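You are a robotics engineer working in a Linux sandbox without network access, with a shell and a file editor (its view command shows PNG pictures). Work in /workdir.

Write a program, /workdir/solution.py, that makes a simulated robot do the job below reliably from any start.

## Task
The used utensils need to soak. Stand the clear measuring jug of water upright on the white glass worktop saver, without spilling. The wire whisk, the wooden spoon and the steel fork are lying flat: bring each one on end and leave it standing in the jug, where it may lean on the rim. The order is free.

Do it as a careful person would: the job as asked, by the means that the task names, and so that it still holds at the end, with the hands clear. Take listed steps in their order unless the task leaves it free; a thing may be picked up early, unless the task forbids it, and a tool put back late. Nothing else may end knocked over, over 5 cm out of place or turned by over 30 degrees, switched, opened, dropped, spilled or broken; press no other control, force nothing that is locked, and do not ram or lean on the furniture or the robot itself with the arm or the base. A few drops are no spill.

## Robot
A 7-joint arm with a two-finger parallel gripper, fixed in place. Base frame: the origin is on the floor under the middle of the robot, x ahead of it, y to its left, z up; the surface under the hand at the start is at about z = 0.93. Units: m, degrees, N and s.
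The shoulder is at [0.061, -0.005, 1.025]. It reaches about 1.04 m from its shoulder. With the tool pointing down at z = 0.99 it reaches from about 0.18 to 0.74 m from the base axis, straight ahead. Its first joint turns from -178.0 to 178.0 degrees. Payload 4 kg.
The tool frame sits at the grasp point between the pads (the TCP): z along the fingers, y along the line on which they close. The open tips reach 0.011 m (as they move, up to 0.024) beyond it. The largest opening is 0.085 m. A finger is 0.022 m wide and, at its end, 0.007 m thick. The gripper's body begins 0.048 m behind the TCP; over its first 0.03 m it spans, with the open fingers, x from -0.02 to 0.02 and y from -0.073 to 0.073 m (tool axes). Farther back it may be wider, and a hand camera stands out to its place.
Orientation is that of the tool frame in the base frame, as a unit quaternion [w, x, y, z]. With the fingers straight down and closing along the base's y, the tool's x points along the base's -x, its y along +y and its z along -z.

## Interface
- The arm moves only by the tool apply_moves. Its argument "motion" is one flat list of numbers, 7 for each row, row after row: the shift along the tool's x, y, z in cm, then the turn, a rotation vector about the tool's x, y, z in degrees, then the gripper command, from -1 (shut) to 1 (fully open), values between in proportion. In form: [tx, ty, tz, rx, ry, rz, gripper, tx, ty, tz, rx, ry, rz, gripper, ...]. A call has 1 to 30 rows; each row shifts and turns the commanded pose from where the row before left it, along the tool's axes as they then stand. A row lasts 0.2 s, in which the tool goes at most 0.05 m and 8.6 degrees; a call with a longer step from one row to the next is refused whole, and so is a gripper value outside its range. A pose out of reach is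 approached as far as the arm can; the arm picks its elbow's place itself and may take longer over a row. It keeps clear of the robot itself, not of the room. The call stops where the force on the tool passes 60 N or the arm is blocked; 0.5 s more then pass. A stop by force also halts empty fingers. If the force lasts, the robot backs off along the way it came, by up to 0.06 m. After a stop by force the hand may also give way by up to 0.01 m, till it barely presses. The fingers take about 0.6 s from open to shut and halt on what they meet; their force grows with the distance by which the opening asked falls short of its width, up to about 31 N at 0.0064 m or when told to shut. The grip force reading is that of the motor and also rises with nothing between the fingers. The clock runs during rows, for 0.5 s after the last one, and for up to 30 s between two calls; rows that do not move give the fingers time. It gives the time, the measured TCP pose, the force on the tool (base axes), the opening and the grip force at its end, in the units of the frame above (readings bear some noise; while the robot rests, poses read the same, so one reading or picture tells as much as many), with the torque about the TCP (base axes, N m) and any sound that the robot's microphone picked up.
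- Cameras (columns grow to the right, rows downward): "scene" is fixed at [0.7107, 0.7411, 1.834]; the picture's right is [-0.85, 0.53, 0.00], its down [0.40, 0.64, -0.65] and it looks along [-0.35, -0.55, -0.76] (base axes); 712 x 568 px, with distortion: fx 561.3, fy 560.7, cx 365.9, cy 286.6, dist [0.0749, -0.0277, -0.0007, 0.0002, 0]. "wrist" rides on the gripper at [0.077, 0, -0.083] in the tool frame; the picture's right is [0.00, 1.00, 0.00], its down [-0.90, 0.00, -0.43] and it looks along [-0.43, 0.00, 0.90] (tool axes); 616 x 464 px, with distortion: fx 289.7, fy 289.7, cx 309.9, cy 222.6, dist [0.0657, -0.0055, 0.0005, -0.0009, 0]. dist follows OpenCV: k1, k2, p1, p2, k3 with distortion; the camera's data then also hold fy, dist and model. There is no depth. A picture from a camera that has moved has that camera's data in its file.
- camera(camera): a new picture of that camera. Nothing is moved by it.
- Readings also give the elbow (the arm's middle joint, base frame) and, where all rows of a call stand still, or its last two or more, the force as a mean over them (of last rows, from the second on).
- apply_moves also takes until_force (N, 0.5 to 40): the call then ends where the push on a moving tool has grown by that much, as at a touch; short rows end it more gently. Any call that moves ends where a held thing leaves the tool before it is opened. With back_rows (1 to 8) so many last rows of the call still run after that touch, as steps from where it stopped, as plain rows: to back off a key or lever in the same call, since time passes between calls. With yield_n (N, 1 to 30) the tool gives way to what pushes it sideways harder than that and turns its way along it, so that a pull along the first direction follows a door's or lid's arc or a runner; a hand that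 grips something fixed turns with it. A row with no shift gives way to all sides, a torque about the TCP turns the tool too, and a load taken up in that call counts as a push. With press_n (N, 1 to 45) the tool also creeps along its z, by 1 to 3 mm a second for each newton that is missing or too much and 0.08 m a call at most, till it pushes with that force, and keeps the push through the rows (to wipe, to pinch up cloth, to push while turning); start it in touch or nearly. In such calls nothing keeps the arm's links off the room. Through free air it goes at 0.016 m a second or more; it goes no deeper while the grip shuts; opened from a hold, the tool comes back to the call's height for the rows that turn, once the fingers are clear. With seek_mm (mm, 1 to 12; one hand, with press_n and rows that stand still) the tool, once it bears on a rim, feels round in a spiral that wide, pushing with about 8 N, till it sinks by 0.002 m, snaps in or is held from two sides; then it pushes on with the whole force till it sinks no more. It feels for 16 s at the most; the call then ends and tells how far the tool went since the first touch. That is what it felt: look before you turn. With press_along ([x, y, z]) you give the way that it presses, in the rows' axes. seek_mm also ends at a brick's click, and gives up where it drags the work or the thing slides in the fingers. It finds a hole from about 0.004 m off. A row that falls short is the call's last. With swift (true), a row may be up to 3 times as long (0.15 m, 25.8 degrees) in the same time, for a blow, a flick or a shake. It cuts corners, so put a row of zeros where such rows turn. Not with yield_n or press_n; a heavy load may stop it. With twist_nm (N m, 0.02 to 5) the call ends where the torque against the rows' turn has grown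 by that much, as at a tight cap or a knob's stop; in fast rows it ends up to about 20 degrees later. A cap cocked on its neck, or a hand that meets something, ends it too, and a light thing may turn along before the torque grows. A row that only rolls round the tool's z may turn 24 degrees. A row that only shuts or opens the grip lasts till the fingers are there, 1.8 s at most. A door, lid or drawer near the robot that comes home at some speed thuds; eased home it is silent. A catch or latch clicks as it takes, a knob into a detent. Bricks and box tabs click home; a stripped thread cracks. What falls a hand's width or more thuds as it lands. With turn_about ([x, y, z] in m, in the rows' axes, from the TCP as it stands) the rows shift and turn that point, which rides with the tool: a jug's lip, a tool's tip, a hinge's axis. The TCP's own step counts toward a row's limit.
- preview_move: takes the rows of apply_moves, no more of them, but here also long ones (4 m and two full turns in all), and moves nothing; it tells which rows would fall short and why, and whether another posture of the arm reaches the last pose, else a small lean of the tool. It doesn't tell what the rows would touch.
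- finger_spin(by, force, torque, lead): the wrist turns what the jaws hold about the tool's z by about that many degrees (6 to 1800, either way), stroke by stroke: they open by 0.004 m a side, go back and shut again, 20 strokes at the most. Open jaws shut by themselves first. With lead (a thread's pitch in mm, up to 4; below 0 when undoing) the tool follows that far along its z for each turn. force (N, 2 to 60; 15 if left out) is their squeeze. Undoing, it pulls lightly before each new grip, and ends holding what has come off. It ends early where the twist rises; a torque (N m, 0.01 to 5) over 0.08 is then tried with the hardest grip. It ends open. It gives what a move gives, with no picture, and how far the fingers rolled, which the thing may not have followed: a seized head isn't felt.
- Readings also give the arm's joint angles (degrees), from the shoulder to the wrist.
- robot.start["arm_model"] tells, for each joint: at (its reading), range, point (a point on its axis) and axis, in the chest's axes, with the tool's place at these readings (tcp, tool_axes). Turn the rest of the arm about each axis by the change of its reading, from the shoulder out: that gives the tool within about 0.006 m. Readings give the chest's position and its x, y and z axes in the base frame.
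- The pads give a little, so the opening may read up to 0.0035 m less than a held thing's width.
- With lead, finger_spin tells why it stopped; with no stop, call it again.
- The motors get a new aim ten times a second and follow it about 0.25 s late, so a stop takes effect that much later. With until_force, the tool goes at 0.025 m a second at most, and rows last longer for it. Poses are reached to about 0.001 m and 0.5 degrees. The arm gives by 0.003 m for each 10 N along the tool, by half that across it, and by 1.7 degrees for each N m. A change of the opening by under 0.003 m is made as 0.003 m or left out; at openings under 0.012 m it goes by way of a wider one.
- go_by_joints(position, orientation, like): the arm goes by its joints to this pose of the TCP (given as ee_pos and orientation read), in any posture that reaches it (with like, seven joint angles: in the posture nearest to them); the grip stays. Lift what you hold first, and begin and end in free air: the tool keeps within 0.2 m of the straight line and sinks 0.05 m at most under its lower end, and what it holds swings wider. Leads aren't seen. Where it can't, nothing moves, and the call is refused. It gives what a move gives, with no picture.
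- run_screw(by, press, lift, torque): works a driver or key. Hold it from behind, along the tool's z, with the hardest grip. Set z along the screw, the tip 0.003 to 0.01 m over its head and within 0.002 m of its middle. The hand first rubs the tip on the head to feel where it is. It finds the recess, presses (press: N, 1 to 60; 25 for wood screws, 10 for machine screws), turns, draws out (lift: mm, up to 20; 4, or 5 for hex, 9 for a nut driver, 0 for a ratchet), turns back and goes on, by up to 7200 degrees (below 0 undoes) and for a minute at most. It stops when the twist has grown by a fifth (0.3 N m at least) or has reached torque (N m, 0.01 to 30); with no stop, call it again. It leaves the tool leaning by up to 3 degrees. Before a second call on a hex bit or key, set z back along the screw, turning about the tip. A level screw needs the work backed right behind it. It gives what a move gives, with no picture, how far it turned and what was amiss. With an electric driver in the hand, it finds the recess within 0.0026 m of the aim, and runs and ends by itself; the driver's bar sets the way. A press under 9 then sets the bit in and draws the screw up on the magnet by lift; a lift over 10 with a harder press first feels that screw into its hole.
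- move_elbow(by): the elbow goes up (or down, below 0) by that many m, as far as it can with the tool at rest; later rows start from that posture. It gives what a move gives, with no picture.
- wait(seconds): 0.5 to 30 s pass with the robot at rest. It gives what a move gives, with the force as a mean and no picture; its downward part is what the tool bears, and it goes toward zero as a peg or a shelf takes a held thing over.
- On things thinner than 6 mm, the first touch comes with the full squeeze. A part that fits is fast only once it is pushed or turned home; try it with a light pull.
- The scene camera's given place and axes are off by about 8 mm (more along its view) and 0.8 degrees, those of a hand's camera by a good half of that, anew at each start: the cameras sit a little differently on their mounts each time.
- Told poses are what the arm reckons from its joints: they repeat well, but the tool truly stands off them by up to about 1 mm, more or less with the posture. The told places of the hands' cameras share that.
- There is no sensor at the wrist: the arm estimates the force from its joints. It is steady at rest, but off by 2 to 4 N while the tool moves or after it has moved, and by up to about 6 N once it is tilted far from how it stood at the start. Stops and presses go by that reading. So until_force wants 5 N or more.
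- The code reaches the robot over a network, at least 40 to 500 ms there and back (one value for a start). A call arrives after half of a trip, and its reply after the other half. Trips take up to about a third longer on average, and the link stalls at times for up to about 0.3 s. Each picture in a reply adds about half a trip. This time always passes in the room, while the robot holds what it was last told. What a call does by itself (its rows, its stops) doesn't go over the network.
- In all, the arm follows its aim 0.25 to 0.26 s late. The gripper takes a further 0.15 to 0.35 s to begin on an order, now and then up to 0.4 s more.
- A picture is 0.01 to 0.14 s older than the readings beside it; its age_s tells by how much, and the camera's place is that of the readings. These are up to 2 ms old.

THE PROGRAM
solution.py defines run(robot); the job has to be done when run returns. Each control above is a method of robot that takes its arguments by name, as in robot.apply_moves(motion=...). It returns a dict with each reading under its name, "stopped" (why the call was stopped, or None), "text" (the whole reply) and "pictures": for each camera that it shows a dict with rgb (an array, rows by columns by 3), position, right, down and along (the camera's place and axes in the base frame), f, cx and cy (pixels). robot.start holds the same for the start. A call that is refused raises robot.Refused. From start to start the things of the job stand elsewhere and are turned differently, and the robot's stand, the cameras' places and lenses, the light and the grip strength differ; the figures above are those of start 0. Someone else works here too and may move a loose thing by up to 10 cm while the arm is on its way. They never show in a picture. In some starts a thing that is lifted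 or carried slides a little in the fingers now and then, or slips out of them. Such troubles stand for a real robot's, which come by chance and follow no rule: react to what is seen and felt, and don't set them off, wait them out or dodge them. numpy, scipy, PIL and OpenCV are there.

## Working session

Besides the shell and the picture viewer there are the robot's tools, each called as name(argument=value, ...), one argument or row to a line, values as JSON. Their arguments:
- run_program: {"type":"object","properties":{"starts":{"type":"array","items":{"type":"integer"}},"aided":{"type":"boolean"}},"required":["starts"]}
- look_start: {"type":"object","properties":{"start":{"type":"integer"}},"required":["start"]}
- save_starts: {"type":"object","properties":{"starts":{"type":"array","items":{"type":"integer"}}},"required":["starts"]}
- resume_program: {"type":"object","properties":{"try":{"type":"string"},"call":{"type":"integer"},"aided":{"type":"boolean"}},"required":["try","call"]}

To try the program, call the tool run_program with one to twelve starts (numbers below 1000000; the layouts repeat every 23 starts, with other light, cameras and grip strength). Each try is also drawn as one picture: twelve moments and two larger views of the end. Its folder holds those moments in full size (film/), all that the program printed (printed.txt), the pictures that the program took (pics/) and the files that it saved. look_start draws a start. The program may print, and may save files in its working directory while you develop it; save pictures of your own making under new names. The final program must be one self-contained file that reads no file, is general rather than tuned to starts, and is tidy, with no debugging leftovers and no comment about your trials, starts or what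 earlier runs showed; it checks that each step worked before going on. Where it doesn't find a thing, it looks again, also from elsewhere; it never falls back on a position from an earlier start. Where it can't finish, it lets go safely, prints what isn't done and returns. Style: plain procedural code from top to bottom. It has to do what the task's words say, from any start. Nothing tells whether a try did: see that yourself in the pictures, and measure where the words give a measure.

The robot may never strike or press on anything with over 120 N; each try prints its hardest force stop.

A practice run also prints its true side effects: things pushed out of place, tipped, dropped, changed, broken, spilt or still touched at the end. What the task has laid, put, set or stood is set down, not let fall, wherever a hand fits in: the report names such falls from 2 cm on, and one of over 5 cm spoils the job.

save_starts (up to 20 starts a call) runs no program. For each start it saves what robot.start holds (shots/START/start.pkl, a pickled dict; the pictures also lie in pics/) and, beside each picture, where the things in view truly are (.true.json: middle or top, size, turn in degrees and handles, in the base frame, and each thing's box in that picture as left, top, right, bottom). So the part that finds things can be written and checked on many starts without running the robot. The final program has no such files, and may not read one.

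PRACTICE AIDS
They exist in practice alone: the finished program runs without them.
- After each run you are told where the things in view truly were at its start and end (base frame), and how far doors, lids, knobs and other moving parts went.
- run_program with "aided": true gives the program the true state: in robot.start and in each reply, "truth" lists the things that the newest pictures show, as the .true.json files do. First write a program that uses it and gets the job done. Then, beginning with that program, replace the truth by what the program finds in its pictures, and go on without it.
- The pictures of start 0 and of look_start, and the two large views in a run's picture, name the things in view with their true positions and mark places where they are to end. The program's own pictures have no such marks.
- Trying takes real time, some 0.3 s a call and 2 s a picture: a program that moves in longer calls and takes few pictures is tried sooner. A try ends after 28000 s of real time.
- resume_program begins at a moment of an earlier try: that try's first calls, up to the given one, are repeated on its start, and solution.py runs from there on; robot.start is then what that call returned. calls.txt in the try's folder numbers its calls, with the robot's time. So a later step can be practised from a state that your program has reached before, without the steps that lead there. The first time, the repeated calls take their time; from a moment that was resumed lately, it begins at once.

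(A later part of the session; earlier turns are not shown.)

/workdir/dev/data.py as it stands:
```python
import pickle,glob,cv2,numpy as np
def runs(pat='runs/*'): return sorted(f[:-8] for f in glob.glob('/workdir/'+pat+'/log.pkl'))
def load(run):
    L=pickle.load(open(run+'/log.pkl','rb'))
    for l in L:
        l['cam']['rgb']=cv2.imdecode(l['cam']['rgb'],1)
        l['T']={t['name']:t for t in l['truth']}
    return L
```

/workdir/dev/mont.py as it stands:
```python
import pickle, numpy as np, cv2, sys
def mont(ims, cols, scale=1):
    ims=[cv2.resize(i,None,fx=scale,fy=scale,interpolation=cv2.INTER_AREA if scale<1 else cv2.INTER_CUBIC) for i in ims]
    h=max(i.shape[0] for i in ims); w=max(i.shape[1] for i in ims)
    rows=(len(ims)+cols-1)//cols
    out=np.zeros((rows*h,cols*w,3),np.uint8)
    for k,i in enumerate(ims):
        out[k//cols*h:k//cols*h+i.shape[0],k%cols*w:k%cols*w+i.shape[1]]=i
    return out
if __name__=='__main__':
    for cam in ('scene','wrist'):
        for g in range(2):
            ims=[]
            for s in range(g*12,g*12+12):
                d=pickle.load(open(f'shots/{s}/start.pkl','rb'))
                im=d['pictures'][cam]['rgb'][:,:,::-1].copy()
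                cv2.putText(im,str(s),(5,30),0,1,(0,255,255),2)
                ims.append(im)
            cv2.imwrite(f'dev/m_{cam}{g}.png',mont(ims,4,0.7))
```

```bash
cd /workdir && cat dev/job.py
```

```text
# ---------------------------------------------------------------- looking round

def get_bearings():
    """Find the saver and calibrate the wrist camera on it; give the pictures taken."""
    go_home(60)
    for azimuths in ((60, 25, -10, -45), (-80, -55, -25, 5, 35, 65, 95)):
        pictures = look_from(survey_pose(a) for a in azimuths)
        saver = find_saver(pictures)
        if saver is not None:
            break
    else:
        raise Trouble("the worktop saver is not found")
    a = azimuth(saver)
    target = polar(a, radius(saver) - 0.12, WORKTOP)
    pictures += look_from(view_pose(polar(a, 0.42, 1.33), target, heading(a + top)) for top in (80, -80))
    go_home(a)
    pictures.append(look())
    state["mount"], state["saver"] = calibrate(pictures, saver)
    return pictures


def survey(wanted, others):
    """Look over the worktop, more widely each time, till a thing is seen: its place and those of others."""
    a = azimuth(state["saver"])
    near = [survey_pose(a + d) for d in ((0, -25) if wanted == "jug" else (35, 70))]
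    wide = [survey_pose(a + d) for d in (100, 65, 30, 0, -30)]
    askew = [view_pose(polar(a + d, 0.36, 1.37), polar(a + d, 0.52, WORKTOP), heading(a + d + 60))
             for d in (-30, -5, 20, 45, 70, 95)]
    go_home(a + 35)
    for poses in (near, wide, askew):
        pictures = look_from(poses)
        place = locate(wanted, pictures)
        if place is not None:
            return place, seen_in(pictures, others)
    return None, {}


def seen_in(pictures, names):
    places = {name: locate(name, pictures) for name in names}
    return {name: place for name, place in places.items() if place is not None}


def check_jug(spot):
    """Look at a spot on the saver from two sides: the pictures, and the jug's place if it is seen there."""
    ways = [heading(azimuth(spot) + d) for d in (0, -42)]
    pictures = look_from(view_pose(spot - way * 0.28 + UP * 0.41, spot + UP * 0.07, way) for way in ways)
    saver = find_saver(pictures)
    if saver is not None and np.hypot(*(saver - state["saver"])[:2]) > 0.015:
        state["saver"] = saver
    return pictures, locate("jug", pictures, spot, 0.13)


def spine(name, place):
    """Points along a lying utensil."""
    half = UTENSILS[name]["length"] / 2
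    return place[:3] + np.outer(np.linspace(-half, half, 31), heading(place[3]))


def clearance(points, things):
    """The least level distance from some points to the spines of some lying utensils."""
    gaps = [np.linalg.norm((points[:, None] - spine(name, place))[..., :2], axis=2).min()
            for name, place in things.items()]
    return min(gaps, default=1.0)


# ---------------------------------------------------------------- the jug

def rim_grasp(jug):
    """The pinch on the plain stretch of rim between handle and spout, slanted like the wall."""
    out = heading(jug[3] + PINCH_AT)
    x = np.cross(UP, out)
    R = axes(x if x @ heading(azimuth(jug)) > 0 else -x, -UP - out * 0.1)
    return jug[:3] + out * 0.0575 + UP * JUG_HEIGHT + R[:, 2] * 0.012, R


def pinch_jug(jug):
    """Shut the fingers on the jug's rim after two closer looks; its place then, or None."""
    out = heading(azimuth(jug))
    top = look_from([view_pose(jug[:3] + UP * 0.36 - out * 0.03, jug[:3], out)])
    jug = locate("jug", top, jug, 0.13)
    if jug is None:
        return None
    p, R = rim_grasp(jug)
    if not swing(p - R[:, 2] * 0.045, R):
        return None
    close = [look()]
    again = locate("jug", close, jug, 0.04, leniency=0.15)
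    if again is None or np.hypot(*(again - jug)[:2]) > 0.006:
        return None
    jug = refine("jug", top + close, jug)
    fingers(0.04)
    if not move(*rim_grasp(jug), step=0.005, until_force=8):
        return None
    fingers(0)
    return jug if holding() else None


def carry_jug(jug, goal, things):
    """Carry the pinched jug low and by feel, and set it down: at the goal, or short of it where it sinks or catches."""
    p, R = pose()
    Q = turn(UP, azimuth(goal) + 178 - jug[3] - PINCH_AT)      # the pinched side ends towards the robot
    whisk_in_way = clearance(np.linspace(jug[:3], goal, 20), things) < 0.085
    high = p + UP * (0.065 if whisk_in_way else 0.022)
    carried = (move(high, R, step=0.005) and holding()
               and swing(level(goal + Q @ (p - jug[:3]), high[2]), Q @ R, step=0.015, turn_step=4,
                         per_call=6, until_force=7))
    if holding():
        if not carried:
            move(pose()[0] + unit(level(jug[:3] - goal, 0)) * 0.02, step=0.004)
        move(level(pose()[0], p[2] - jug[2] + WORKTOP - 0.004), step=0.002, until_force=7)
    fingers(0.04)
    p, R = pose()
    move(p - R[:, 2] * 0.06, step=0.015)
    return carried and move(p - R[:, 2] * 0.06 + UP * 0.04 - heading(azimuth(goal)) * 0.15)


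def jug_goal():
    """The middle of the saver, or somewhat nearer where that is a long reach."""
    middle = level(state["saver"], SAVER_TOP)
    return middle - heading(azimuth(middle)) * np.clip(radius(middle) - 0.68, 0, 0.065)


def at_goal(jug):
    return jug is not None and np.hypot(*(jug[:3] - jug_goal())[:2]) < 0.025


def jug_to_saver(jug, things):
    """See to it that the jug stands well on the saver; give its place there."""
    for attempt in range(14):
        if jug is None:
            jug, things = survey("jug", ["whisk"])
        if jug is None:
            raise Trouble("the jug is not found")
        if not at_goal(jug):
            jug = pinch_jug(jug)
            if jug is None or not carry_jug(jug, jug_goal(), things):
                withdraw(WORKTOP + JUG_HEIGHT + 0.07)
                jug = None
                continue
        jug = check_jug(jug_goal())[1]
        if at_goal(jug):
            return jug
    raise Trouble("the jug could not be stood on the saver")


# ---------------------------------------------------------------- picking up a utensil

def handle_grasp(name, place, at):
    """The grasp from above at a point of a utensil, camera on the handle's side, shut tips just off the support."""
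    p = place[:3] + heading(place[3]) * at
    p[2] = support(p)
    R = downward(p + UP * 0.024, place[3] + 180)
    open_tip = UTENSILS[name]["width"] / 2 + 0.016, 0.023
    corners = np.array([[x, y * side, z] for x in (-0.011, 0.011) for side in (1, -1)
                        for y, z in (open_tip, (0.01, 0.024))])
    return p + UP * (corners @ -R[2]).max() - level(R[:, 2], 0) * 0.02, R


def room_beside(jug, p, R):
    """The room that the hand and its camera leave round the jug."""
    return min(np.hypot(*(p - jug[:3])[:2]) - 0.125, np.hypot(*(p + R @ CAMERA - jug[:3])[:2]) - 0.105)


def grasp_room(name, place, at, things, jug):
    """The least room that a grasp has to spare: from other utensils, from the jug and in the arm's reach."""
    p, R = handle_grasp(name, place, at)
    tips = np.array([p + R[:, 1] * side * (UTENSILS[name]["width"] / 2 + 0.015) for side in (1, -1)])
    return min(clearance(tips, things) - 0.022, room_beside(jug, p, R) - 0.035, 0.695 - radius(p))


def pick(name, place, at):
    """Shut the fingers on a utensil after two closer looks; its place then, or None."""
    high = level(handle_grasp(name, place, at)[0], WORKTOP + 0.16)
    if not swing(high, downward(high, place[3] + 180)):
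        return None
    pictures = [look()]
    seen = locate(name, pictures, place, 0.05)
    if seen is None or apart(seen, place) > 0.03:
        return None
    low = handle_grasp(name, seen, at)[0] + UP * 0.035
    if not move(low, downward(low, seen[3] + 180), step=0.025):
        return None
    pictures.append(look())
    again = locate(name, pictures[1:], seen, 0.04, leniency=0.25)
    if again is None or apart(again, seen) > 0.014:
        return None
    place = refine(name, pictures, seen)
    p, R = handle_grasp(name, place, at)
    fingers(UTENSILS[name]["width"] + 0.022)
    move(p, R, step=0.004, until_force=9)
    if pose()[0][2] > p[2] + 0.003:
        return None
    fingers(0)
    return place if holding() else None


def lift(towards):
    """Raise what is held clear of the other utensils, already heading for the middle of the worktop."""
    p, R = pose()
    up = polar(azimuth(p) + np.clip(towards - azimuth(p), -8, 8), np.clip(radius(p), 0.30, 0.60), WORKTOP + 0.12)
    return (move(p + UP * 0.02 - heading(azimuth(p)) * 0.008, step=0.008)
            and swing(up, R, step=0.02) and holding())


def lay_down(name, p, R):
    """Set the held utensil down flat, the tool ending at about this pose, and let go."""
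    if holding():
        swing(polar(azimuth(p), min(radius(p), 0.60), WORKTOP + 0.12), R, step=0.03)
        move(p + UP * 0.02, R, step=0.02, until_force=12)
        move(p, R, step=0.003, until_force=9)
    fingers(UTENSILS[name]["width"] + 0.022)


def free_shift(name, place, things, jug):
    """The shortest shift that brings a utensil to open worktop within easy reach, or None."""
    span = np.arange(-0.4, 0.41, 0.02)
    for shift in sorted(floor_plan(span, span, 0).reshape(-1, 3), key=np.linalg.norm):
        there = place + [*shift, 0]
        points = spine(name, there)
        if (15 < azimuth(there) - azimuth(jug) < 62 and 0.42 < radius(there) < 0.63
                and max(saver_margin(point) for point in points) < -0.01 and clearance(points, things) > 0.045
                and grasp_room(name, there, UTENSILS[name]["grasp"], things, jug) > 0.025):
            return shift
    return None


def move_aside(name, place, things, jug):
    """Take an awkwardly lying utensil where it is best reached and lay it on open worktop; False if that is unsafe."""
    at = max(UTENSILS[name]["spare"], key=lambda at: grasp_room(name, place, at, things, jug))
    shift = free_shift(name, place, things, jug)
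    if shift is None or room_beside(jug, *handle_grasp(name, place, at)) < 0:
        return False
    if pick(name, place, at) is not None:
        p, R = pose()
        there = p + shift + UP * (WORKTOP - support(p))
        lift(azimuth(there))
        lay_down(name, there, R)
    return True


# ---------------------------------------------------------------- standing a utensil in the jug

def standing_pose(name, held, jug, off, height, lean):
    """The tool pose with the utensil's foot so far off the jug's axis and above its floor, leaning so much."""
    u, a = UTENSILS[name], azimuth(jug)
    foot, axis = held
    side = heading(a + u["side"])
    R = axes(tip_over(side, lean) @ UP, heading(a + u["come"])) @ axes(axis, [0, 0, 1]).T
    return jug[:3] + side * off + UP * (JUG_FLOOR + u["ball"] + height) - R @ foot, R


def in_hand(name, place):
    """The foot of the utensil just grasped and the direction up its handle, in the tool's frame."""
    u = UTENSILS[name]
    p, R = pose()
    ahead = heading(place[3])
    sag = turn([0, 1, 0], u["sag"])
    foot = place[:3] + ahead * u["foot"][0] + UP * u["foot"][1]
    axis = -ahead * np.cos(np.radians(u["slope"])) - UP * np.sin(np.radians(u["slope"]))
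    return sag @ R.T @ (foot - p), sag @ R.T @ axis


def stage_pose(jug, pitch, z):
    """Beside the saver, where a held utensil is brought from flat (pitch 0) on end (pitch 90)."""
    a = azimuth(jug)
    return polar(a + STAGE, 0.48, z), tip_over(-heading(a - 12), pitch) @ axes(heading(a - 12), -UP)


def lower_into_jug(name, held, jug):
    """Feel the way down to the jug's floor nearly upright, then lean to the rim; back up if stopped short."""
    u = UTENSILS[name]

    def descent(s):
        return standing_pose(name, held, jug, u["enter"], 0.21 * (1 - s), 0.3 * u["lean"] * s)

    if travel(lambda s: descent(0.94 * s), step=0.007, until_force=8):
        move(pose()[0] - UP * 0.024, step=0.0015, until_force=7)
    height = pose()[0][2] - descent(1)[0][2]
    if height > 0.02 or not holding():
        travel(lambda s: descent((1 - height / 0.21) * (1 - s)), step=0.01)
        return False
    move(pose()[0] + UP * 0.003, step=0.002)
    travel(lambda s: standing_pose(name, held, jug, u["enter"] + (u["rest"] - u["enter"]) * s, height + 0.0015,
                                   u["lean"] * (0.3 + 0.7 * s)), step=0.005, until_force=8)
    return True


def let_sink():
    """Give the whisk's ball time to sink; the lower finger stirs the handle only where it still hangs out flat."""
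    p, R = pose()
    for nudge in range(2):
        pause(6)
        move(p + R[:, 1] * np.sign(R[2, 1]) * 0.012, R, step=0.003)
        move(p, R, step=0.006)
    pause(6)


def stand_in_jug(name, place, jug):
    """Bring the grasped utensil on end, stand it in the jug and let go; False where it never got there."""
    u, a = UTENSILS[name], azimuth(jug)
    held = in_hand(name, place)
    flat = WORKTOP + 0.14
    upright = jug[2] + 0.2 - held[0][0] + u["ball"]
    if not (lift(a + STAGE) and swing(*stage_pose(jug, 0, flat), step=0.03) and holding()):
        return False
    for attempt in range(3):
        if not (swing(*stage_pose(jug, 55, flat + 0.6 * (upright - flat)), step=0.03) and holding()):
            break
        seen = locate("jug", [look()], jug, 0.12)
        if seen is None:
            break
        if np.hypot(*(seen - jug)[:2]) > 0.008:
            jug = seen
        p, R = standing_pose(name, held, jug, u["enter"], 0.21, 0)
        short = p - heading(a + u["come"]) * 0.08
        released = (swing(*stage_pose(jug, 90, upright), step=0.03) and swing(short, R, step=0.03)
                    and move(p, R, step=0.02) and holding() and lower_into_jug(name, held, jug))
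        if released:
            fingers(0.085 if u["ball"] else 0.04)
            if u["ball"]:
                let_sink()
            p, R = pose()
            move(p - R[:, 2] * 0.05 + UP * 0.005, step=0.006, until_force=8)
            move(p - R[:, 2] * 0.05 + UP * 0.08 - heading(a + u["come"]) * 0.10, step=0.03)
            swing(*stage_pose(jug, 0, WORKTOP + 0.29))
            return True
        swing(*stage_pose(jug, 90, upright), step=0.03)
    swing(*stage_pose(jug, 0, flat if holding() else WORKTOP + 0.29), step=0.03)
    return False


def utensil_to_jug(name, lying, jug):
    """Stand one utensil in the jug: whether that worked, and the jug's place."""
    others = [other for other in lying if other != name]
    at = UTENSILS[name]["grasp"]
    stood = False
    for attempt in range(14):
        place, things = survey(name, others)
        if place is None:
            if not stood:
                print(f"The {name} is not seen lying anywhere within reach.")
            return stood, jug
        stood = False
        if grasp_room(name, place, at, things, jug) < 0 or clearance(spine(name, place), things) < 0.012:
            if not move_aside(name, place, things, jug):
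                print(f"The {name} lies where the hand cannot take it safely.")
                break
        elif (place := pick(name, place, at)) is not None:
            p, R = pose()
            stood = stand_in_jug(name, place, jug)
            if not stood:
                lay_down(name, p, R)
        withdraw(WORKTOP + 0.14)
        if stood:
            go_home(azimuth(jug) + 20)
            pictures, jug = check_jug(jug[:3])
            if jug is None or saver_margin(jug) < JUG_FOOT:
                jug = jug_to_saver(jug, {})
            if locate(name, pictures, jug, 0.4) is None:
                return True, jug
    return False, jug


# ---------------------------------------------------------------- the job

def withdraw(z):
    """Let go and rise to at least this height."""
    fingers(max(state["reading"]["opening"], 0.035))
    p, R = pose()
    if p[2] < z:
        move(p + UP * 0.03, step=0.015)
        up = polar(azimuth(p), min(radius(p), 0.62), z + 0.02)
        move(up, downward(up, bearing(R[:, 0])), step=0.03)


def give_up():
    """Set down whatever is still held, and let go."""
    if state["grip"] == -1 and holding():
        move(level(pose()[0], WORKTOP + 0.02), step=0.005, until_force=8)
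    withdraw(WORKTOP + 0.2)


def run(robot):
    state.update(robot=robot, reading=robot.start, grip=1.0, mount=np.zeros(6))
    todo = ["jug", *UTENSILS]
    try:
        pictures = get_bearings()
        jug = jug_to_saver(locate("jug", pictures), seen_in(pictures, ["whisk"]))
        todo.remove("jug")
        for name in UTENSILS:
            done, jug = utensil_to_jug(name, todo, jug)
            if done:
                todo.remove(name)
        swing(*survey_pose(azimuth(jug) + 20))
    except (Trouble, robot.Refused) as trouble:
        print("Stopped:", trouble)
        give_up()
    print("Not done: " + ", ".join(todo) if todo else "Done: the jug is on the saver with all three utensils in it.")
```

```bash
cd /workdir && cat dev/shapes.py dev/see.py
```

```text
# ---------------------------------------------------------------- outlines of the things
# In a thing's own frame: x towards a utensil's head or the jug's handle, z up from its support.

def stroke(corners, weight, number):
    """Rows of point, tangent, weight and number along a line; a weight below 0 means that no edge belongs there."""
    corners = np.array(corners, float)
    run = np.r_[0, np.cumsum(np.linalg.norm(np.diff(corners, axis=0), axis=1))]
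    at = np.linspace(0, run[-1], int(np.clip(run[-1] / 0.004, 3, 60)) + 1)
    points = np.column_stack([np.interp(at, run, c) for c in corners.T])
    steps = np.diff(points, axis=0)
    return np.column_stack([points[1:] - steps / 2, steps / np.linalg.norm(steps, axis=1, keepdims=True),
                            np.tile([weight / len(steps), number], (len(steps), 1))])


def outline(*halves):
    """A mirror-symmetric outline from the strokes of its left half, the main one (handle or rim) first."""
    left = np.vstack([stroke(corners, weight, k) for k, (weight, corners) in enumerate(halves)])
    rows = np.vstack([left, left * [1, -1, 1, 1, -1, 1, 1, 1]])
    rows[:, 6] /= rows[rows[:, 6] > 0, 6].sum()
    return rows


def arc(x, a, b, z, start=0, end=180):
    return [(x + a * np.cos(t), b * np.sin(t), z) for t in np.radians(np.linspace(start, end, 25))]


OUTLINES = {
    "jug": outline(
        (6, arc(0, 0.059, 0.059, 0.145, 0, 144)),
        (1.5, [(-0.0477, 0.0347, 0.145), (-0.0635, 0.016, 0.145), (-0.073, 0, 0.145)]),
        (1, [(0.062, 0.011, 0.134), (0.09, 0.011, 0.134)]),
        (5, arc(0, 0.0525, 0.0525, 0.069)),
        (2, arc(0, 0.05, 0.05, 0.008))),
    "spoon": outline(
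        (6, [(-0.143, 0.0065, 0.0075), (0.063, 0.0055, 0.0085)]),
        (1, arc(-0.143, 0.0065, 0.0065, 0.0075, 90, 180)),
        (4, arc(0.108, 0.043, 0.0245, 0.01, 0, 165)),
        (-1, [(-0.18, 0.0065, 0.0075), (-0.155, 0.0065, 0.0075)])),
    "fork": outline(
        (6, [(-0.095, 0.005, 0.0045), (0.041, 0.005, 0.011)]),
        (0.7, [(-0.095, 0, 0.0045), (-0.095, 0.005, 0.0045)]),
        (0.7, [(0.042, 0.006, 0.011), (0.042, 0.012, 0.011)]),
        (0.7, [(0.058, 0, 0.0065), (0.058, 0.009, 0.0065)]),
        (2, [(0.043, 0.0115, 0.011), (0.058, 0.0115, 0.0065), (0.095, 0.0115, 0.007)]),
        (1, [(0.06, 0.0035, 0.006), (0.095, 0.0035, 0.007)]),
        (-1, [(-0.13, 0.005, 0.0045), (-0.1, 0.005, 0.0045)]),
        (-1, [(0.1, 0.007, 0.007), (0.125, 0.007, 0.007)]),
        (-1, [(0.0, 0.013, 0.01), (0.036, 0.013, 0.01)])),
    "whisk": outline(
        (5, [(-0.13, 0.009, 0.012), (-0.022, 0.009, 0.02)]),
        (1, [(-0.13, 0, 0.016), (-0.13, 0.008, 0.012)]),
        (0.7, [(-0.018, 0, 0.024), (-0.018, 0.007, 0.02)]),
        (3, [(-0.016, 0.004, 0.02), (0.04, 0.0165, 0.025), (0.1, 0.026, 0.03)]),
        (2, arc(0.1, 0.0445, 0.026, 0.03, 0, 90)),
        (-1, [(-0.175, 0.01, 0.01), (-0.145, 0.01, 0.01)]))}


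# ---------------------------------------------------------------- pictures

def project(picture, points, mount=None):
    """Pixels of points in a wrist picture; mount is the shift and turn of the camera off its told place."""
    mount = state["mount"] if mount is None else mount
    R = np.column_stack([picture["right"], picture["down"], picture["along"]])
    d = (points - picture["position"] - R @ mount[:3]) @ (R @ Rot.from_rotvec(mount[3:6]).as_matrix())
    depth = np.maximum(d[..., 2], 0.01)
    x, y = np.clip(d[..., 0] / depth, -2, 2), np.clip(d[..., 1] / depth, -2, 2)
    k1, k2, p1, p2, k3 = picture["dist"]
    r2 = x * x + y * y
    gain = 1 + r2 * (k1 + r2 * (k2 + r2 * k3))
    return np.stack([picture["cx"] + picture["f"] * (x * gain + 2 * p1 * x * y + p2 * (r2 + 2 * x * x)),
                     picture["cy"] + picture["fy"] * (y * gain + 2 * p2 * x * y + p1 * (r2 + 2 * y * y))], -1)


def sample(image, pixels):
    return cv2.remap(image, pixels.astype(np.float32), None, cv2.INTER_LINEAR)


def floor_plan(xs, ys, z):
    return np.stack(np.meshgrid(xs, ys, z, indexing="ij"), -1)[:, :, 0]


def free_pixels(picture, p, R, opening):
    """1 where the hand leaves the view free."""
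    free = np.zeros(picture["rgb"].shape[:2], np.uint8)
    free[3:-3, 3:-3] = 1
    half, tip = opening / 2, 0.024 - 0.013 * (opening / 0.085) ** 3
    pad = (-0.015, 0.015), (half - 0.004, half + 0.014), (tip - 0.045, tip + 0.003)
    link = (-0.022, 0.022), (half - 0.004, 0.078), (-0.06, tip - 0.036)
    body = (0.0, 0.036), (0.0, 0.04), (-0.07, -0.062)
    for xs, ys, zs in (pad, link, body):
        for side in (1, -1):
            corners = np.array([[x, y * side, z] for x in xs for y in ys for z in zs])
            pixels = project(picture, p + corners @ R.T, np.zeros(6))
            cv2.fillConvexPoly(free, cv2.convexHull(pixels.astype(np.int32)), 0)
    return free.astype(np.float32)


def edge_field(rgb, free):
    """Per pixel: its sharpness as an edge, as a vector at twice the edge's angle, and whether it is free."""
    tone = cv2.GaussianBlur(np.sqrt(rgb.astype(np.float32) + 4), (0, 0), 0.8)
    gx, gy = cv2.Sobel(tone, -1, 1, 0), cv2.Sobel(tone, -1, 0, 1)
    xx, yy, xy = (gx * gx).sum(2), (gy * gy).sum(2), (gx * gy).sum(2)
    scale = cv2.GaussianBlur(xx + yy, (0, 0), 2.5) + 3 * np.median((xx + yy)[free > 0]) + 1e-3
    return np.dstack([(yy - xx) / scale, -2 * xy / scale, np.ones_like(xx)]) * free[..., None]


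def look():
    """A wrist picture, taken at rest."""
    pause(0.5)
    picture = dict(state["robot"].camera(camera="wrist")["pictures"]["wrist"])
    picture["grey"] = cv2.GaussianBlur(picture["rgb"].astype(np.float32).mean(2), (0, 0), 0.7)
    picture["free"] = free_pixels(picture, *pose(), state["reading"]["opening"])
    picture["field"] = edge_field(picture["rgb"], picture["free"])
    return picture


def look_from(poses):
    """Pictures from these tool poses, with the fingers open."""
    state["grip"] = 1.0
    pictures = []
    for p, R in poses:
        if not swing(p, R) and state["reading"]["stopped"]:
            raise Trouble("the arm met something on its way to a viewpoint")
        pictures.append(look())
    return pictures


# ---------------------------------------------------------------- finding things
# A place is (x, y, z of the support, yaw).

def find_saver(pictures):
    """The place of a light oblong of the saver's size in darker surroundings, or None."""
    cell, half = 0.005, 58
    xs, ys = np.arange(-0.8, 1.3, cell), np.arange(-1.3, 1.3, cell)
    total = seen = 0
    for picture in pictures:
        pixels = project(picture, floor_plan(xs, ys, SAVER_TOP))
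        free = sample(picture["free"], pixels)
        total, seen = total + sample(picture["grey"], pixels) * free, seen + free
    light = total / np.maximum(seen, 1)
    plan = np.clip(light / np.percentile(light[seen > 0.5], 97) * 4 - 2, -1, 1) * np.minimum(seen, 1)
    span = np.arange(-half, half + 1) * cell
    fits = []
    for yaw in range(0, 180, 2):
        beyond = (np.abs(floor_plan(span, span, 0) @ turn(UP, yaw)) - SAVER_HALF)[..., :2].max(2)
        inside, around = beyond < 0, (beyond > 0) & (beyond < 0.025)
        template = (inside / inside.sum() - around / around.sum()) / 2
        scores = cv2.matchTemplate(plan.astype(np.float32), template.astype(np.float32), cv2.TM_CCORR)
        i, j = np.unravel_index(np.argmax(scores), scores.shape)
        fits.append((scores[i, j], xs[i + half], ys[j + half], WORKTOP, yaw))
    return np.array(max(fits)[1:]) if max(fits)[0] > 0.62 else None


def calibrate(pictures, saver):
    """Fit the camera's mount and the saver's place to the saver's edges in several pictures."""
    run = np.linspace(-0.88, 0.88, 40)[:, None]
    sides = [(heading(a), heading(a + 90)) for a in (0, 90, 180, 270)]
    border = np.vstack([(n + t * run) * SAVER_HALF for n, t in sides])
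    outward = np.vstack([n + 0 * run for n, t in sides])
    # Unknowns: the mount (6), the saver's shift and turn (3), and how far bright edges bloom.
    spread = np.array([0.005, 0.005, 0.008, 0.008, 0.008, 0.008, 1, 1, 1, 0.5])

    def edge(picture, v, shift=0):
        Q = turn(UP, saver[3] + np.degrees(v[8]))
        points = level(saver[:2] + v[6:8], SAVER_TOP) + (border + shift) @ Q.T
        side_shows = np.sum((picture["position"] - points) * (outward @ Q.T), 1) > 0
        return project(picture, points - np.outer(side_shows, UP) * 0.0035, v[:6])

    def marks_in(picture, v, span):
        offsets = np.arange(-span, span + 0.01, 0.25)
        pixels = edge(picture, v)
        tangent = edge(picture, v, np.cross(UP, outward) * 0.001) - pixels
        normal = tangent[:, ::-1] * [1, -1] / np.maximum(np.linalg.norm(tangent, axis=1, keepdims=True), 1e-9)
        normal *= np.sign(np.sum(normal * (edge(picture, v, outward * 0.001) - pixels), 1))[:, None]
        lines = pixels[:, None] + offsets[:, None] * normal[:, None]
        drop = sample(picture["grey"], lines - normal[:, None]) - sample(picture["grey"], lines + normal[:, None])
        weight = np.maximum(drop - 0.7 * drop.max(1, keepdims=True), 0) + 1e-9
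        found = pixels + normal * (weight @ offsets / weight.sum(1))[:, None]
        return picture, found, normal, (drop.max(1) > 25) & (sample(picture["free"], lines).min(1) > 0.99)

    def misfit(v, marks):
        gaps = [(np.sum((found - edge(picture, v)) * normal, 1) - v[9])[good]
                for picture, found, normal, good in marks]
        return np.concatenate(gaps + [v / spread * 0.5])

    v = np.zeros(10)
    for span, loss in ((14, "soft_l1"), (4, "cauchy"), (2.5, "cauchy")):
        marks = [marks_in(picture, v, span) for picture in pictures]
        fit = least_squares(misfit, v, args=(marks,), x_scale=np.minimum(spread, 0.01), loss=loss, f_scale=0.4)
        v = fit.x
    if len(fit.fun) < 150 or np.median(np.abs(fit.fun)) > 0.6:
        raise Trouble("the saver's edges are not seen clearly")
    return v[:6], saver + [v[6], v[7], 0, np.degrees(v[8])]


def saver_margin(p):
    """How far a point lies inside the saver's border."""
    saver = state["saver"]
    return (SAVER_HALF - np.abs((p[:3] - saver[:3]) @ turn(UP, saver[3])))[:2].min()


def edge_match(pictures, points, tangents, blur):
    """How well the pictures show edges through the points along the tangents, and whether they see them."""
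    total = seen = 0
    for picture in pictures:
        pixels = project(picture, points)
        t = project(picture, points + tangents * 0.001) - pixels
        angle = 2 * np.arctan2(t[..., 1], t[..., 0])
        sigma = blur * picture["f"] / max(picture["position"][2] - points[..., 2].mean(), 0.1)
        field = sample(cv2.GaussianBlur(picture["field"], (0, 0), max(sigma, 0.3)), pixels)
        total = total + field[..., 0] * np.cos(angle) + field[..., 1] * np.sin(angle)
        seen = seen + field[..., 2]
    return total / np.maximum(seen, 1), np.minimum(seen, 1)


def placed(rows, places):
    """The points and tangents of an outline at each of several places."""
    R = Rot.from_rotvec(np.radians(places[:, 3:]) * UP).as_matrix().transpose(0, 2, 1)
    return places[:, None, :3] + rows[:, :3] @ R, rows[:, 3:6] @ R


def rough_places(name, pictures, centre, reach):
    """The best few places round a centre where a thing's outline fits a plan of the pictures' edges."""
    rows, cell = OUTLINES[name], 0.003
    half = int(np.hypot(rows[:, 0], rows[:, 1]).max() / cell) + 2
    xs, ys = (c + np.arange(-reach - half * cell, reach + half * cell, cell) for c in centre[:2])
    storey = np.round(rows[:, 2] / 0.07)
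    plans = {}
    for k in set(storey):
        points = floor_plan(xs, ys, support(centre) + rows[storey == k, 2].mean())
        plans[k] = np.dstack([edge_match(pictures, points, heading(a), 0.002)[0] for a in (0, 45)])
    x, y, z = np.moveaxis((floor_plan(xs, ys, 0) - SHOULDER)[half:-half, half:-half], 2, 0)
    past_saver = wrap(bearing((x, y)) - azimuth(state["saver"])) < -18
    out_of_bounds = np.hypot(x, y) > np.where(past_saver, 0.55, 0.79)
    found = []
    for yaw in range(0, 360, 3):
        (points,), (tangents,) = placed(rows, np.array([[0, 0, 0, yaw]]))
        angle = 2 * np.arctan2(tangents[:, 1], tangents[:, 0])
        votes = np.column_stack([np.cos(angle), np.sin(angle)]) * rows[:, 6:7]
        cells = np.round(points[:, :2] / cell).astype(int) + half
        scores = -9.0 * out_of_bounds
        for k, plan in plans.items():
            template = np.zeros((2 * half + 1, 2 * half + 1, 2), np.float32)
            np.add.at(template, tuple(cells[storey == k].T), votes[storey == k])
            scores = scores + cv2.matchTemplate(plan.astype(np.float32), template, cv2.TM_CCORR)
        i, j = np.unravel_index(np.argmax(scores), scores.shape)
        found.append((scores[i, j], xs[i + half], ys[j + half], yaw))
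    places = []
    for score, x, y, yaw in sorted(found, reverse=True):
        if all(np.hypot(x - p[0], y - p[1]) > 0.015 or abs(wrap(yaw - p[3])) > 10 for p in places):
            places.append(np.array([x, y, support(np.array([x, y, 0])), yaw]))
    return places[:12]


def support(p):
    return SAVER_TOP if saver_margin(p) > 0 else WORKTOP


def refine(name, pictures, place):
    """The place nearby where a thing's outline fits best."""
    rows = OUTLINES[name]
    arm = np.abs(rows[:, 0]).max()
    grid = np.mgrid[-3:4, -2:3, -2:3].reshape(3, -1).T
    for step in (0.0025, 0.0012, 0.0005, 0.0002):
        shifts = grid[:, :2] @ turn(UP, place[3]).T[:2] * step
        places = place + np.column_stack([shifts, np.degrees(grid[:, 2] * step / arm)])
        place = places[np.argmax(edge_match(pictures, *placed(rows, places), step * 0.6)[0] @ rows[:, 6])]
    return place


def likeness(name, pictures, place):
    """Up to 1 where both the main stroke and the rest of a thing's outline show, and no edges run on beyond it."""
    rows = OUTLINES[name]
    match = np.tanh(1.2 * edge_match(pictures, *placed(rows, place[None]), 0.0008)[0][0])
    weight, main = rows[:, 6], rows[:, 7] == 0
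    shown = [max(np.average(match[part], weights=weight[part]), 0) for part in (main, ~main & (weight > 0))]
    return np.sqrt(np.prod(shown)) + 1.5 * np.maximum(match, 0) @ np.minimum(weight, 0)


def locate(name, pictures, centre=SHOULDER, reach=0.8, leniency=0.0):
    """The place of a thing round a centre, or None where the pictures don't show it."""
    places = [refine(name, pictures, place) for place in rough_places(name, pictures, centre, reach)]
    scores = [likeness(name, pictures, place) for place in places]
    best = places[np.argmax(scores)]
    if name == "jug" and saver_margin(best) > -JUG_FOOT:
        leniency = FAINTER
    return best if max(scores) > LIKE_ENOUGH[name] - leniency else None


def apart(a, b):
    """How far two places differ, taking the turn at the end of a 0.1 m arm."""
    return np.hypot(*(a - b)[:2]) + 0.1 * abs(np.radians(wrap(a[3] - b[3])))
```

```bash
cd /workdir && cat dev/force_stop.py dev/wrap.py dev/env.py && ls runs/035*
```

```text
_swing = swing; STOPS = [0.5, 0.25, 0.3, 0.55]
def swing(p1, R1, **how):
    if how.get("per_call") and STOPS:
        W = []; f0 = follow
        globals()["follow"] = lambda way, **k: W.extend(way)
        _swing(p1, R1, **how); globals()["follow"] = f0
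        follow(W[:int(len(W) * STOPS.pop(0))], per_call=6, until_force=7)
        return False
    return _swing(p1, R1, **how)
_pinch = pinch_jug
def pinch_jug(jug):
    t = TRUTH[NAMES["jug"]]; say("margin %.3f tilt %s" % (saver_margin(jug), t.get("tilt")), loud=True); return _pinch(jug)
def utensil_to_jug(name, lying, jug): return False, jug


# ======== dev wrapper (logging only)
import pickle
LOG = []; TXT = []
NAMES = {'saver': 'glass worktop saver', 'jug': 'measuring jug', 'spoon': 'wooden spoon', 'fork': 'fork', 'whisk': 'whisk'}
TRUTH = {}
def say(*a, loud=False):
    t = "%5.1f " % state["reading"]["time"] + " ".join(str(x) for x in a); TXT.append(t)
    if loud: print(t)
class Spy:
    def __init__(s, r): s.r = r; s.start = r.start; s.Refused = r.Refused; s.n = 0
    def __getattr__(s, k):
        def f(**kw):
            o = getattr(s.r, k)(**kw); s.n += 1
            for t in o.get("truth") or []: TRUTH[t["name"]] = t
            if k == "camera":
                import inspect
                c = dict(o["pictures"][kw["camera"]]); c["rgb"] = cv2.imencode(".png", c["rgb"])[1]
                tag = [f.function for f in inspect.stack()[2:5] if f.function not in ("look_from", "w")][0]
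                LOG.append(dict(tag=tag, cam=c, truth=o.get("truth") or [], pose=pose(), opening=state["reading"]["opening"], which=kw["camera"], mount=state["mount"], saver=state.get("saver"), finds=[], call=s.n))
            elif state.get("watch") is not None: say("  ", k, np.round(o["contact_force"], 0), (o["stopped"] or "")[:20], in_jug(state["watch"]))
            if kw.get("until_force") == 7 and state.get("watch") is None: say("   F", o["contact_force"], o["opening"], TRUTH.get(NAMES["jug"], {}).get("tilt"), (o["stopped"] or "")[:20])
            if k != "camera" and o.get("stopped") and "until_force" not in kw: say("STOP", o["stopped"][16:50], np.round(o["ee_pos"], 3), loud=True)
            return o
        return f
def true_place(n):
    t = TRUTH.get(NAMES[n])
    if t is None: return None
    c = np.array(t['centre']) - (0.0145 * heading(t['yaw']) if n == 'jug' else 0)
    return np.array([c[0], c[1], t['foot_top_z'][0], t['yaw']])
_likeness, _locate = likeness, locate
def locate(name, pictures, centre=SHOULDER, reach=0.8, leniency=0):
    sc = []
    def spy(n, p, place):
        v = _likeness(n, p, place); sc.append((v, place)); return v
    globals()["likeness"] = spy
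    r = _locate(name, pictures, centre, reach, leniency)
    globals()["likeness"] = _likeness
    v, b = max(sc, key=lambda x: x[0]); t = true_place(name)
    nxt = max([s for s, p in sc if np.hypot(*(p - b)[:2]) > 0.03 or (name != "jug" and abs(wrap(p[3] - b[3])) > 30)] + [0])
    e = "" if t is None else "err %.1f %.1f %.1f" % (*((turn(UP, -t[3]) @ level(b[:3] - t[:3], 0))[:2] * 1000), wrap(b[3] - t[3]))
    bad = t is not None and (np.hypot(*(b - t)[:2]) > 0.008 or (abs(wrap(b[3] - t[3])) > 15 and LOG[-1]['tag'] in ('pinch_jug', 'pick', 'survey')))
    LOG[-1]["finds"].append(dict(name=name, n=len(pictures), centre=centre, reach=reach, score=v, place=b, truth=t))
    say("locate", name, LOG[-1]["tag"], "#%d" % (len(LOG) - 1), "%.2f next %.2f" % (v, nxt), e, "NONE" if r is None else "", loud=(r is not None) if reach == 0.4 else (r is None or bad))
    return r
def traced(n, loud=lambda r: False):
    f = globals()[n]
    def w(*a, **k):
        say(">", n, a[0] if isinstance(a[0], str) else "", "call", state["robot"].n); r = f(*a, **k); q = state["reading"]
        say("<", n, a[0] if isinstance(a[0], str) else "", r if isinstance(r, (bool, np.bool_)) else r is not None, np.round(q["ee_pos"], 3), "open", q["opening"], loud=loud(r)); say("    q", np.round(q["joint angles"]).astype(int))
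        return r
    globals()[n] = w
no = lambda r: r is None or r is False or r is np.False_
for n in ("pinch_jug", "carry_jug", "pick", "stand_in_jug"): traced(n, no)
traced("lift")
_home = go_home
def go_home(a):
    state["watch"] = None; _home(a)
traced("move_aside", lambda r: True)
def in_jug(jug):
    out = ""
    for n in UTENSILS:
        t = TRUTH.get(NAMES[n])
        if not t: continue
        c = turn(UP, -azimuth(jug[:3])) @ (np.array(t["centre"]) - jug[:3])
        if np.hypot(*c[:2]) < 0.12:
            out += " | %s r%.0f a%.0f z%.0f..%.0f" % (n[:2], np.hypot(*c[:2]) * 1000, bearing(c), *((np.array(t["foot_top_z"]) - jug[2]) * 1000))
            if t.get("handles"):
                h = np.array(t["handles"][0]) - t["centre"]; out += " L%.0f" % np.degrees(np.arctan2(np.hypot(*h[:2]), h[2]))
    return out
_in_hand, _lower = in_hand, lower_into_jug
def rel(name):
    t = TRUTH.get(NAMES[name]); p, R = pose()
    return np.zeros(3) if not t else R.T @ (np.array(t["centre"]) - p) * 1000
def in_hand(name, place):
    state["rel0"] = rel(name); return _in_hand(name, place)
def lower_into_jug(name, held, jug):
    d = rel(name) - state["rel0"]
    say("in hand", name, np.round(d, 1), "call", state["robot"].n, loud=np.linalg.norm(d) > 6)
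    state['watch'] = jug; r = _lower(name, held, jug); p, R = pose()
    say("lowered", name, r, "foot z %.1f" % ((p + R @ held[0] - jug[:3])[2] * 1000 - 4 - UTENSILS[name]["ball"] * 1000), in_jug(jug), loud=not r)
    state["jug"] = jug
    return r
_run = run
def run(robot):
    try:
        _run(Spy(robot))
        if "jug" in state and TRUTH:
            Spy(robot).wait(seconds=5); Spy(robot).camera(camera="scene"); say("END", in_jug(state["jug"]), loud=True)
    finally:
        pickle.dump(LOG, open("log.pkl", "wb")); open("trace.txt", "w").write("\n".join(TXT))
import sys,time,os; sys.path.insert(0,'/workdir/dev')
from data import *
from mont import mont
for f in ('core2','shapes','see','job'): exec(open('/workdir/dev/%s.py'%f).read())
np.set_printoptions(precision=2,suppress=True,linewidth=200)
N={'saver':'glass worktop saver','jug':'measuring jug','spoon':'wooden spoon','fork':'fork','whisk':'whisk'}
def true(T,n):
    t=T[N[n]]; c=np.array(t['centre'])-(0.0145*heading(t['yaw']) if n=='jug' else 0)
    return np.array([c[0],c[1],t['foot_top_z'][0],t['yaw']])
def err(p,t,n=''):
    d=turn(UP,-t[3])@level(p[:3]-t[:3],0); y=wrap(p[3]-t[3])
    if n=='saver': y=wrap(2*y)/2
    return '%5.1f %5.1f %5.1f'%(d[0]*1e3,d[1]*1e3,y)
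def prep(l):
    picture=dict(l['cam'])
    picture["grey"] = cv2.GaussianBlur(picture["rgb"].astype(np.float32).mean(2), (0, 0), 0.7)
    picture["free"] = free_pixels(picture, *l['pose'], l['opening'])
    picture["field"] = edge_field(picture["rgb"], picture["free"])
    return picture
def setup(L):
    l=[l for l in L if l.get('saver') is not None][0]; state.update(mount=l['mount'],saver=l['saver'])
runs/035_start70:
calls.txt
film
film.png
log.pkl
pics
printed.txt
solution.py
trace.txt

runs/035_start76:
calls.txt
film
film.png
log.pkl
pics
printed.txt
solution.py
trace.txt

runs/035_start85:
calls.txt
film
film.png
log.pkl
pics
printed.txt
solution.py
trace.txt
```

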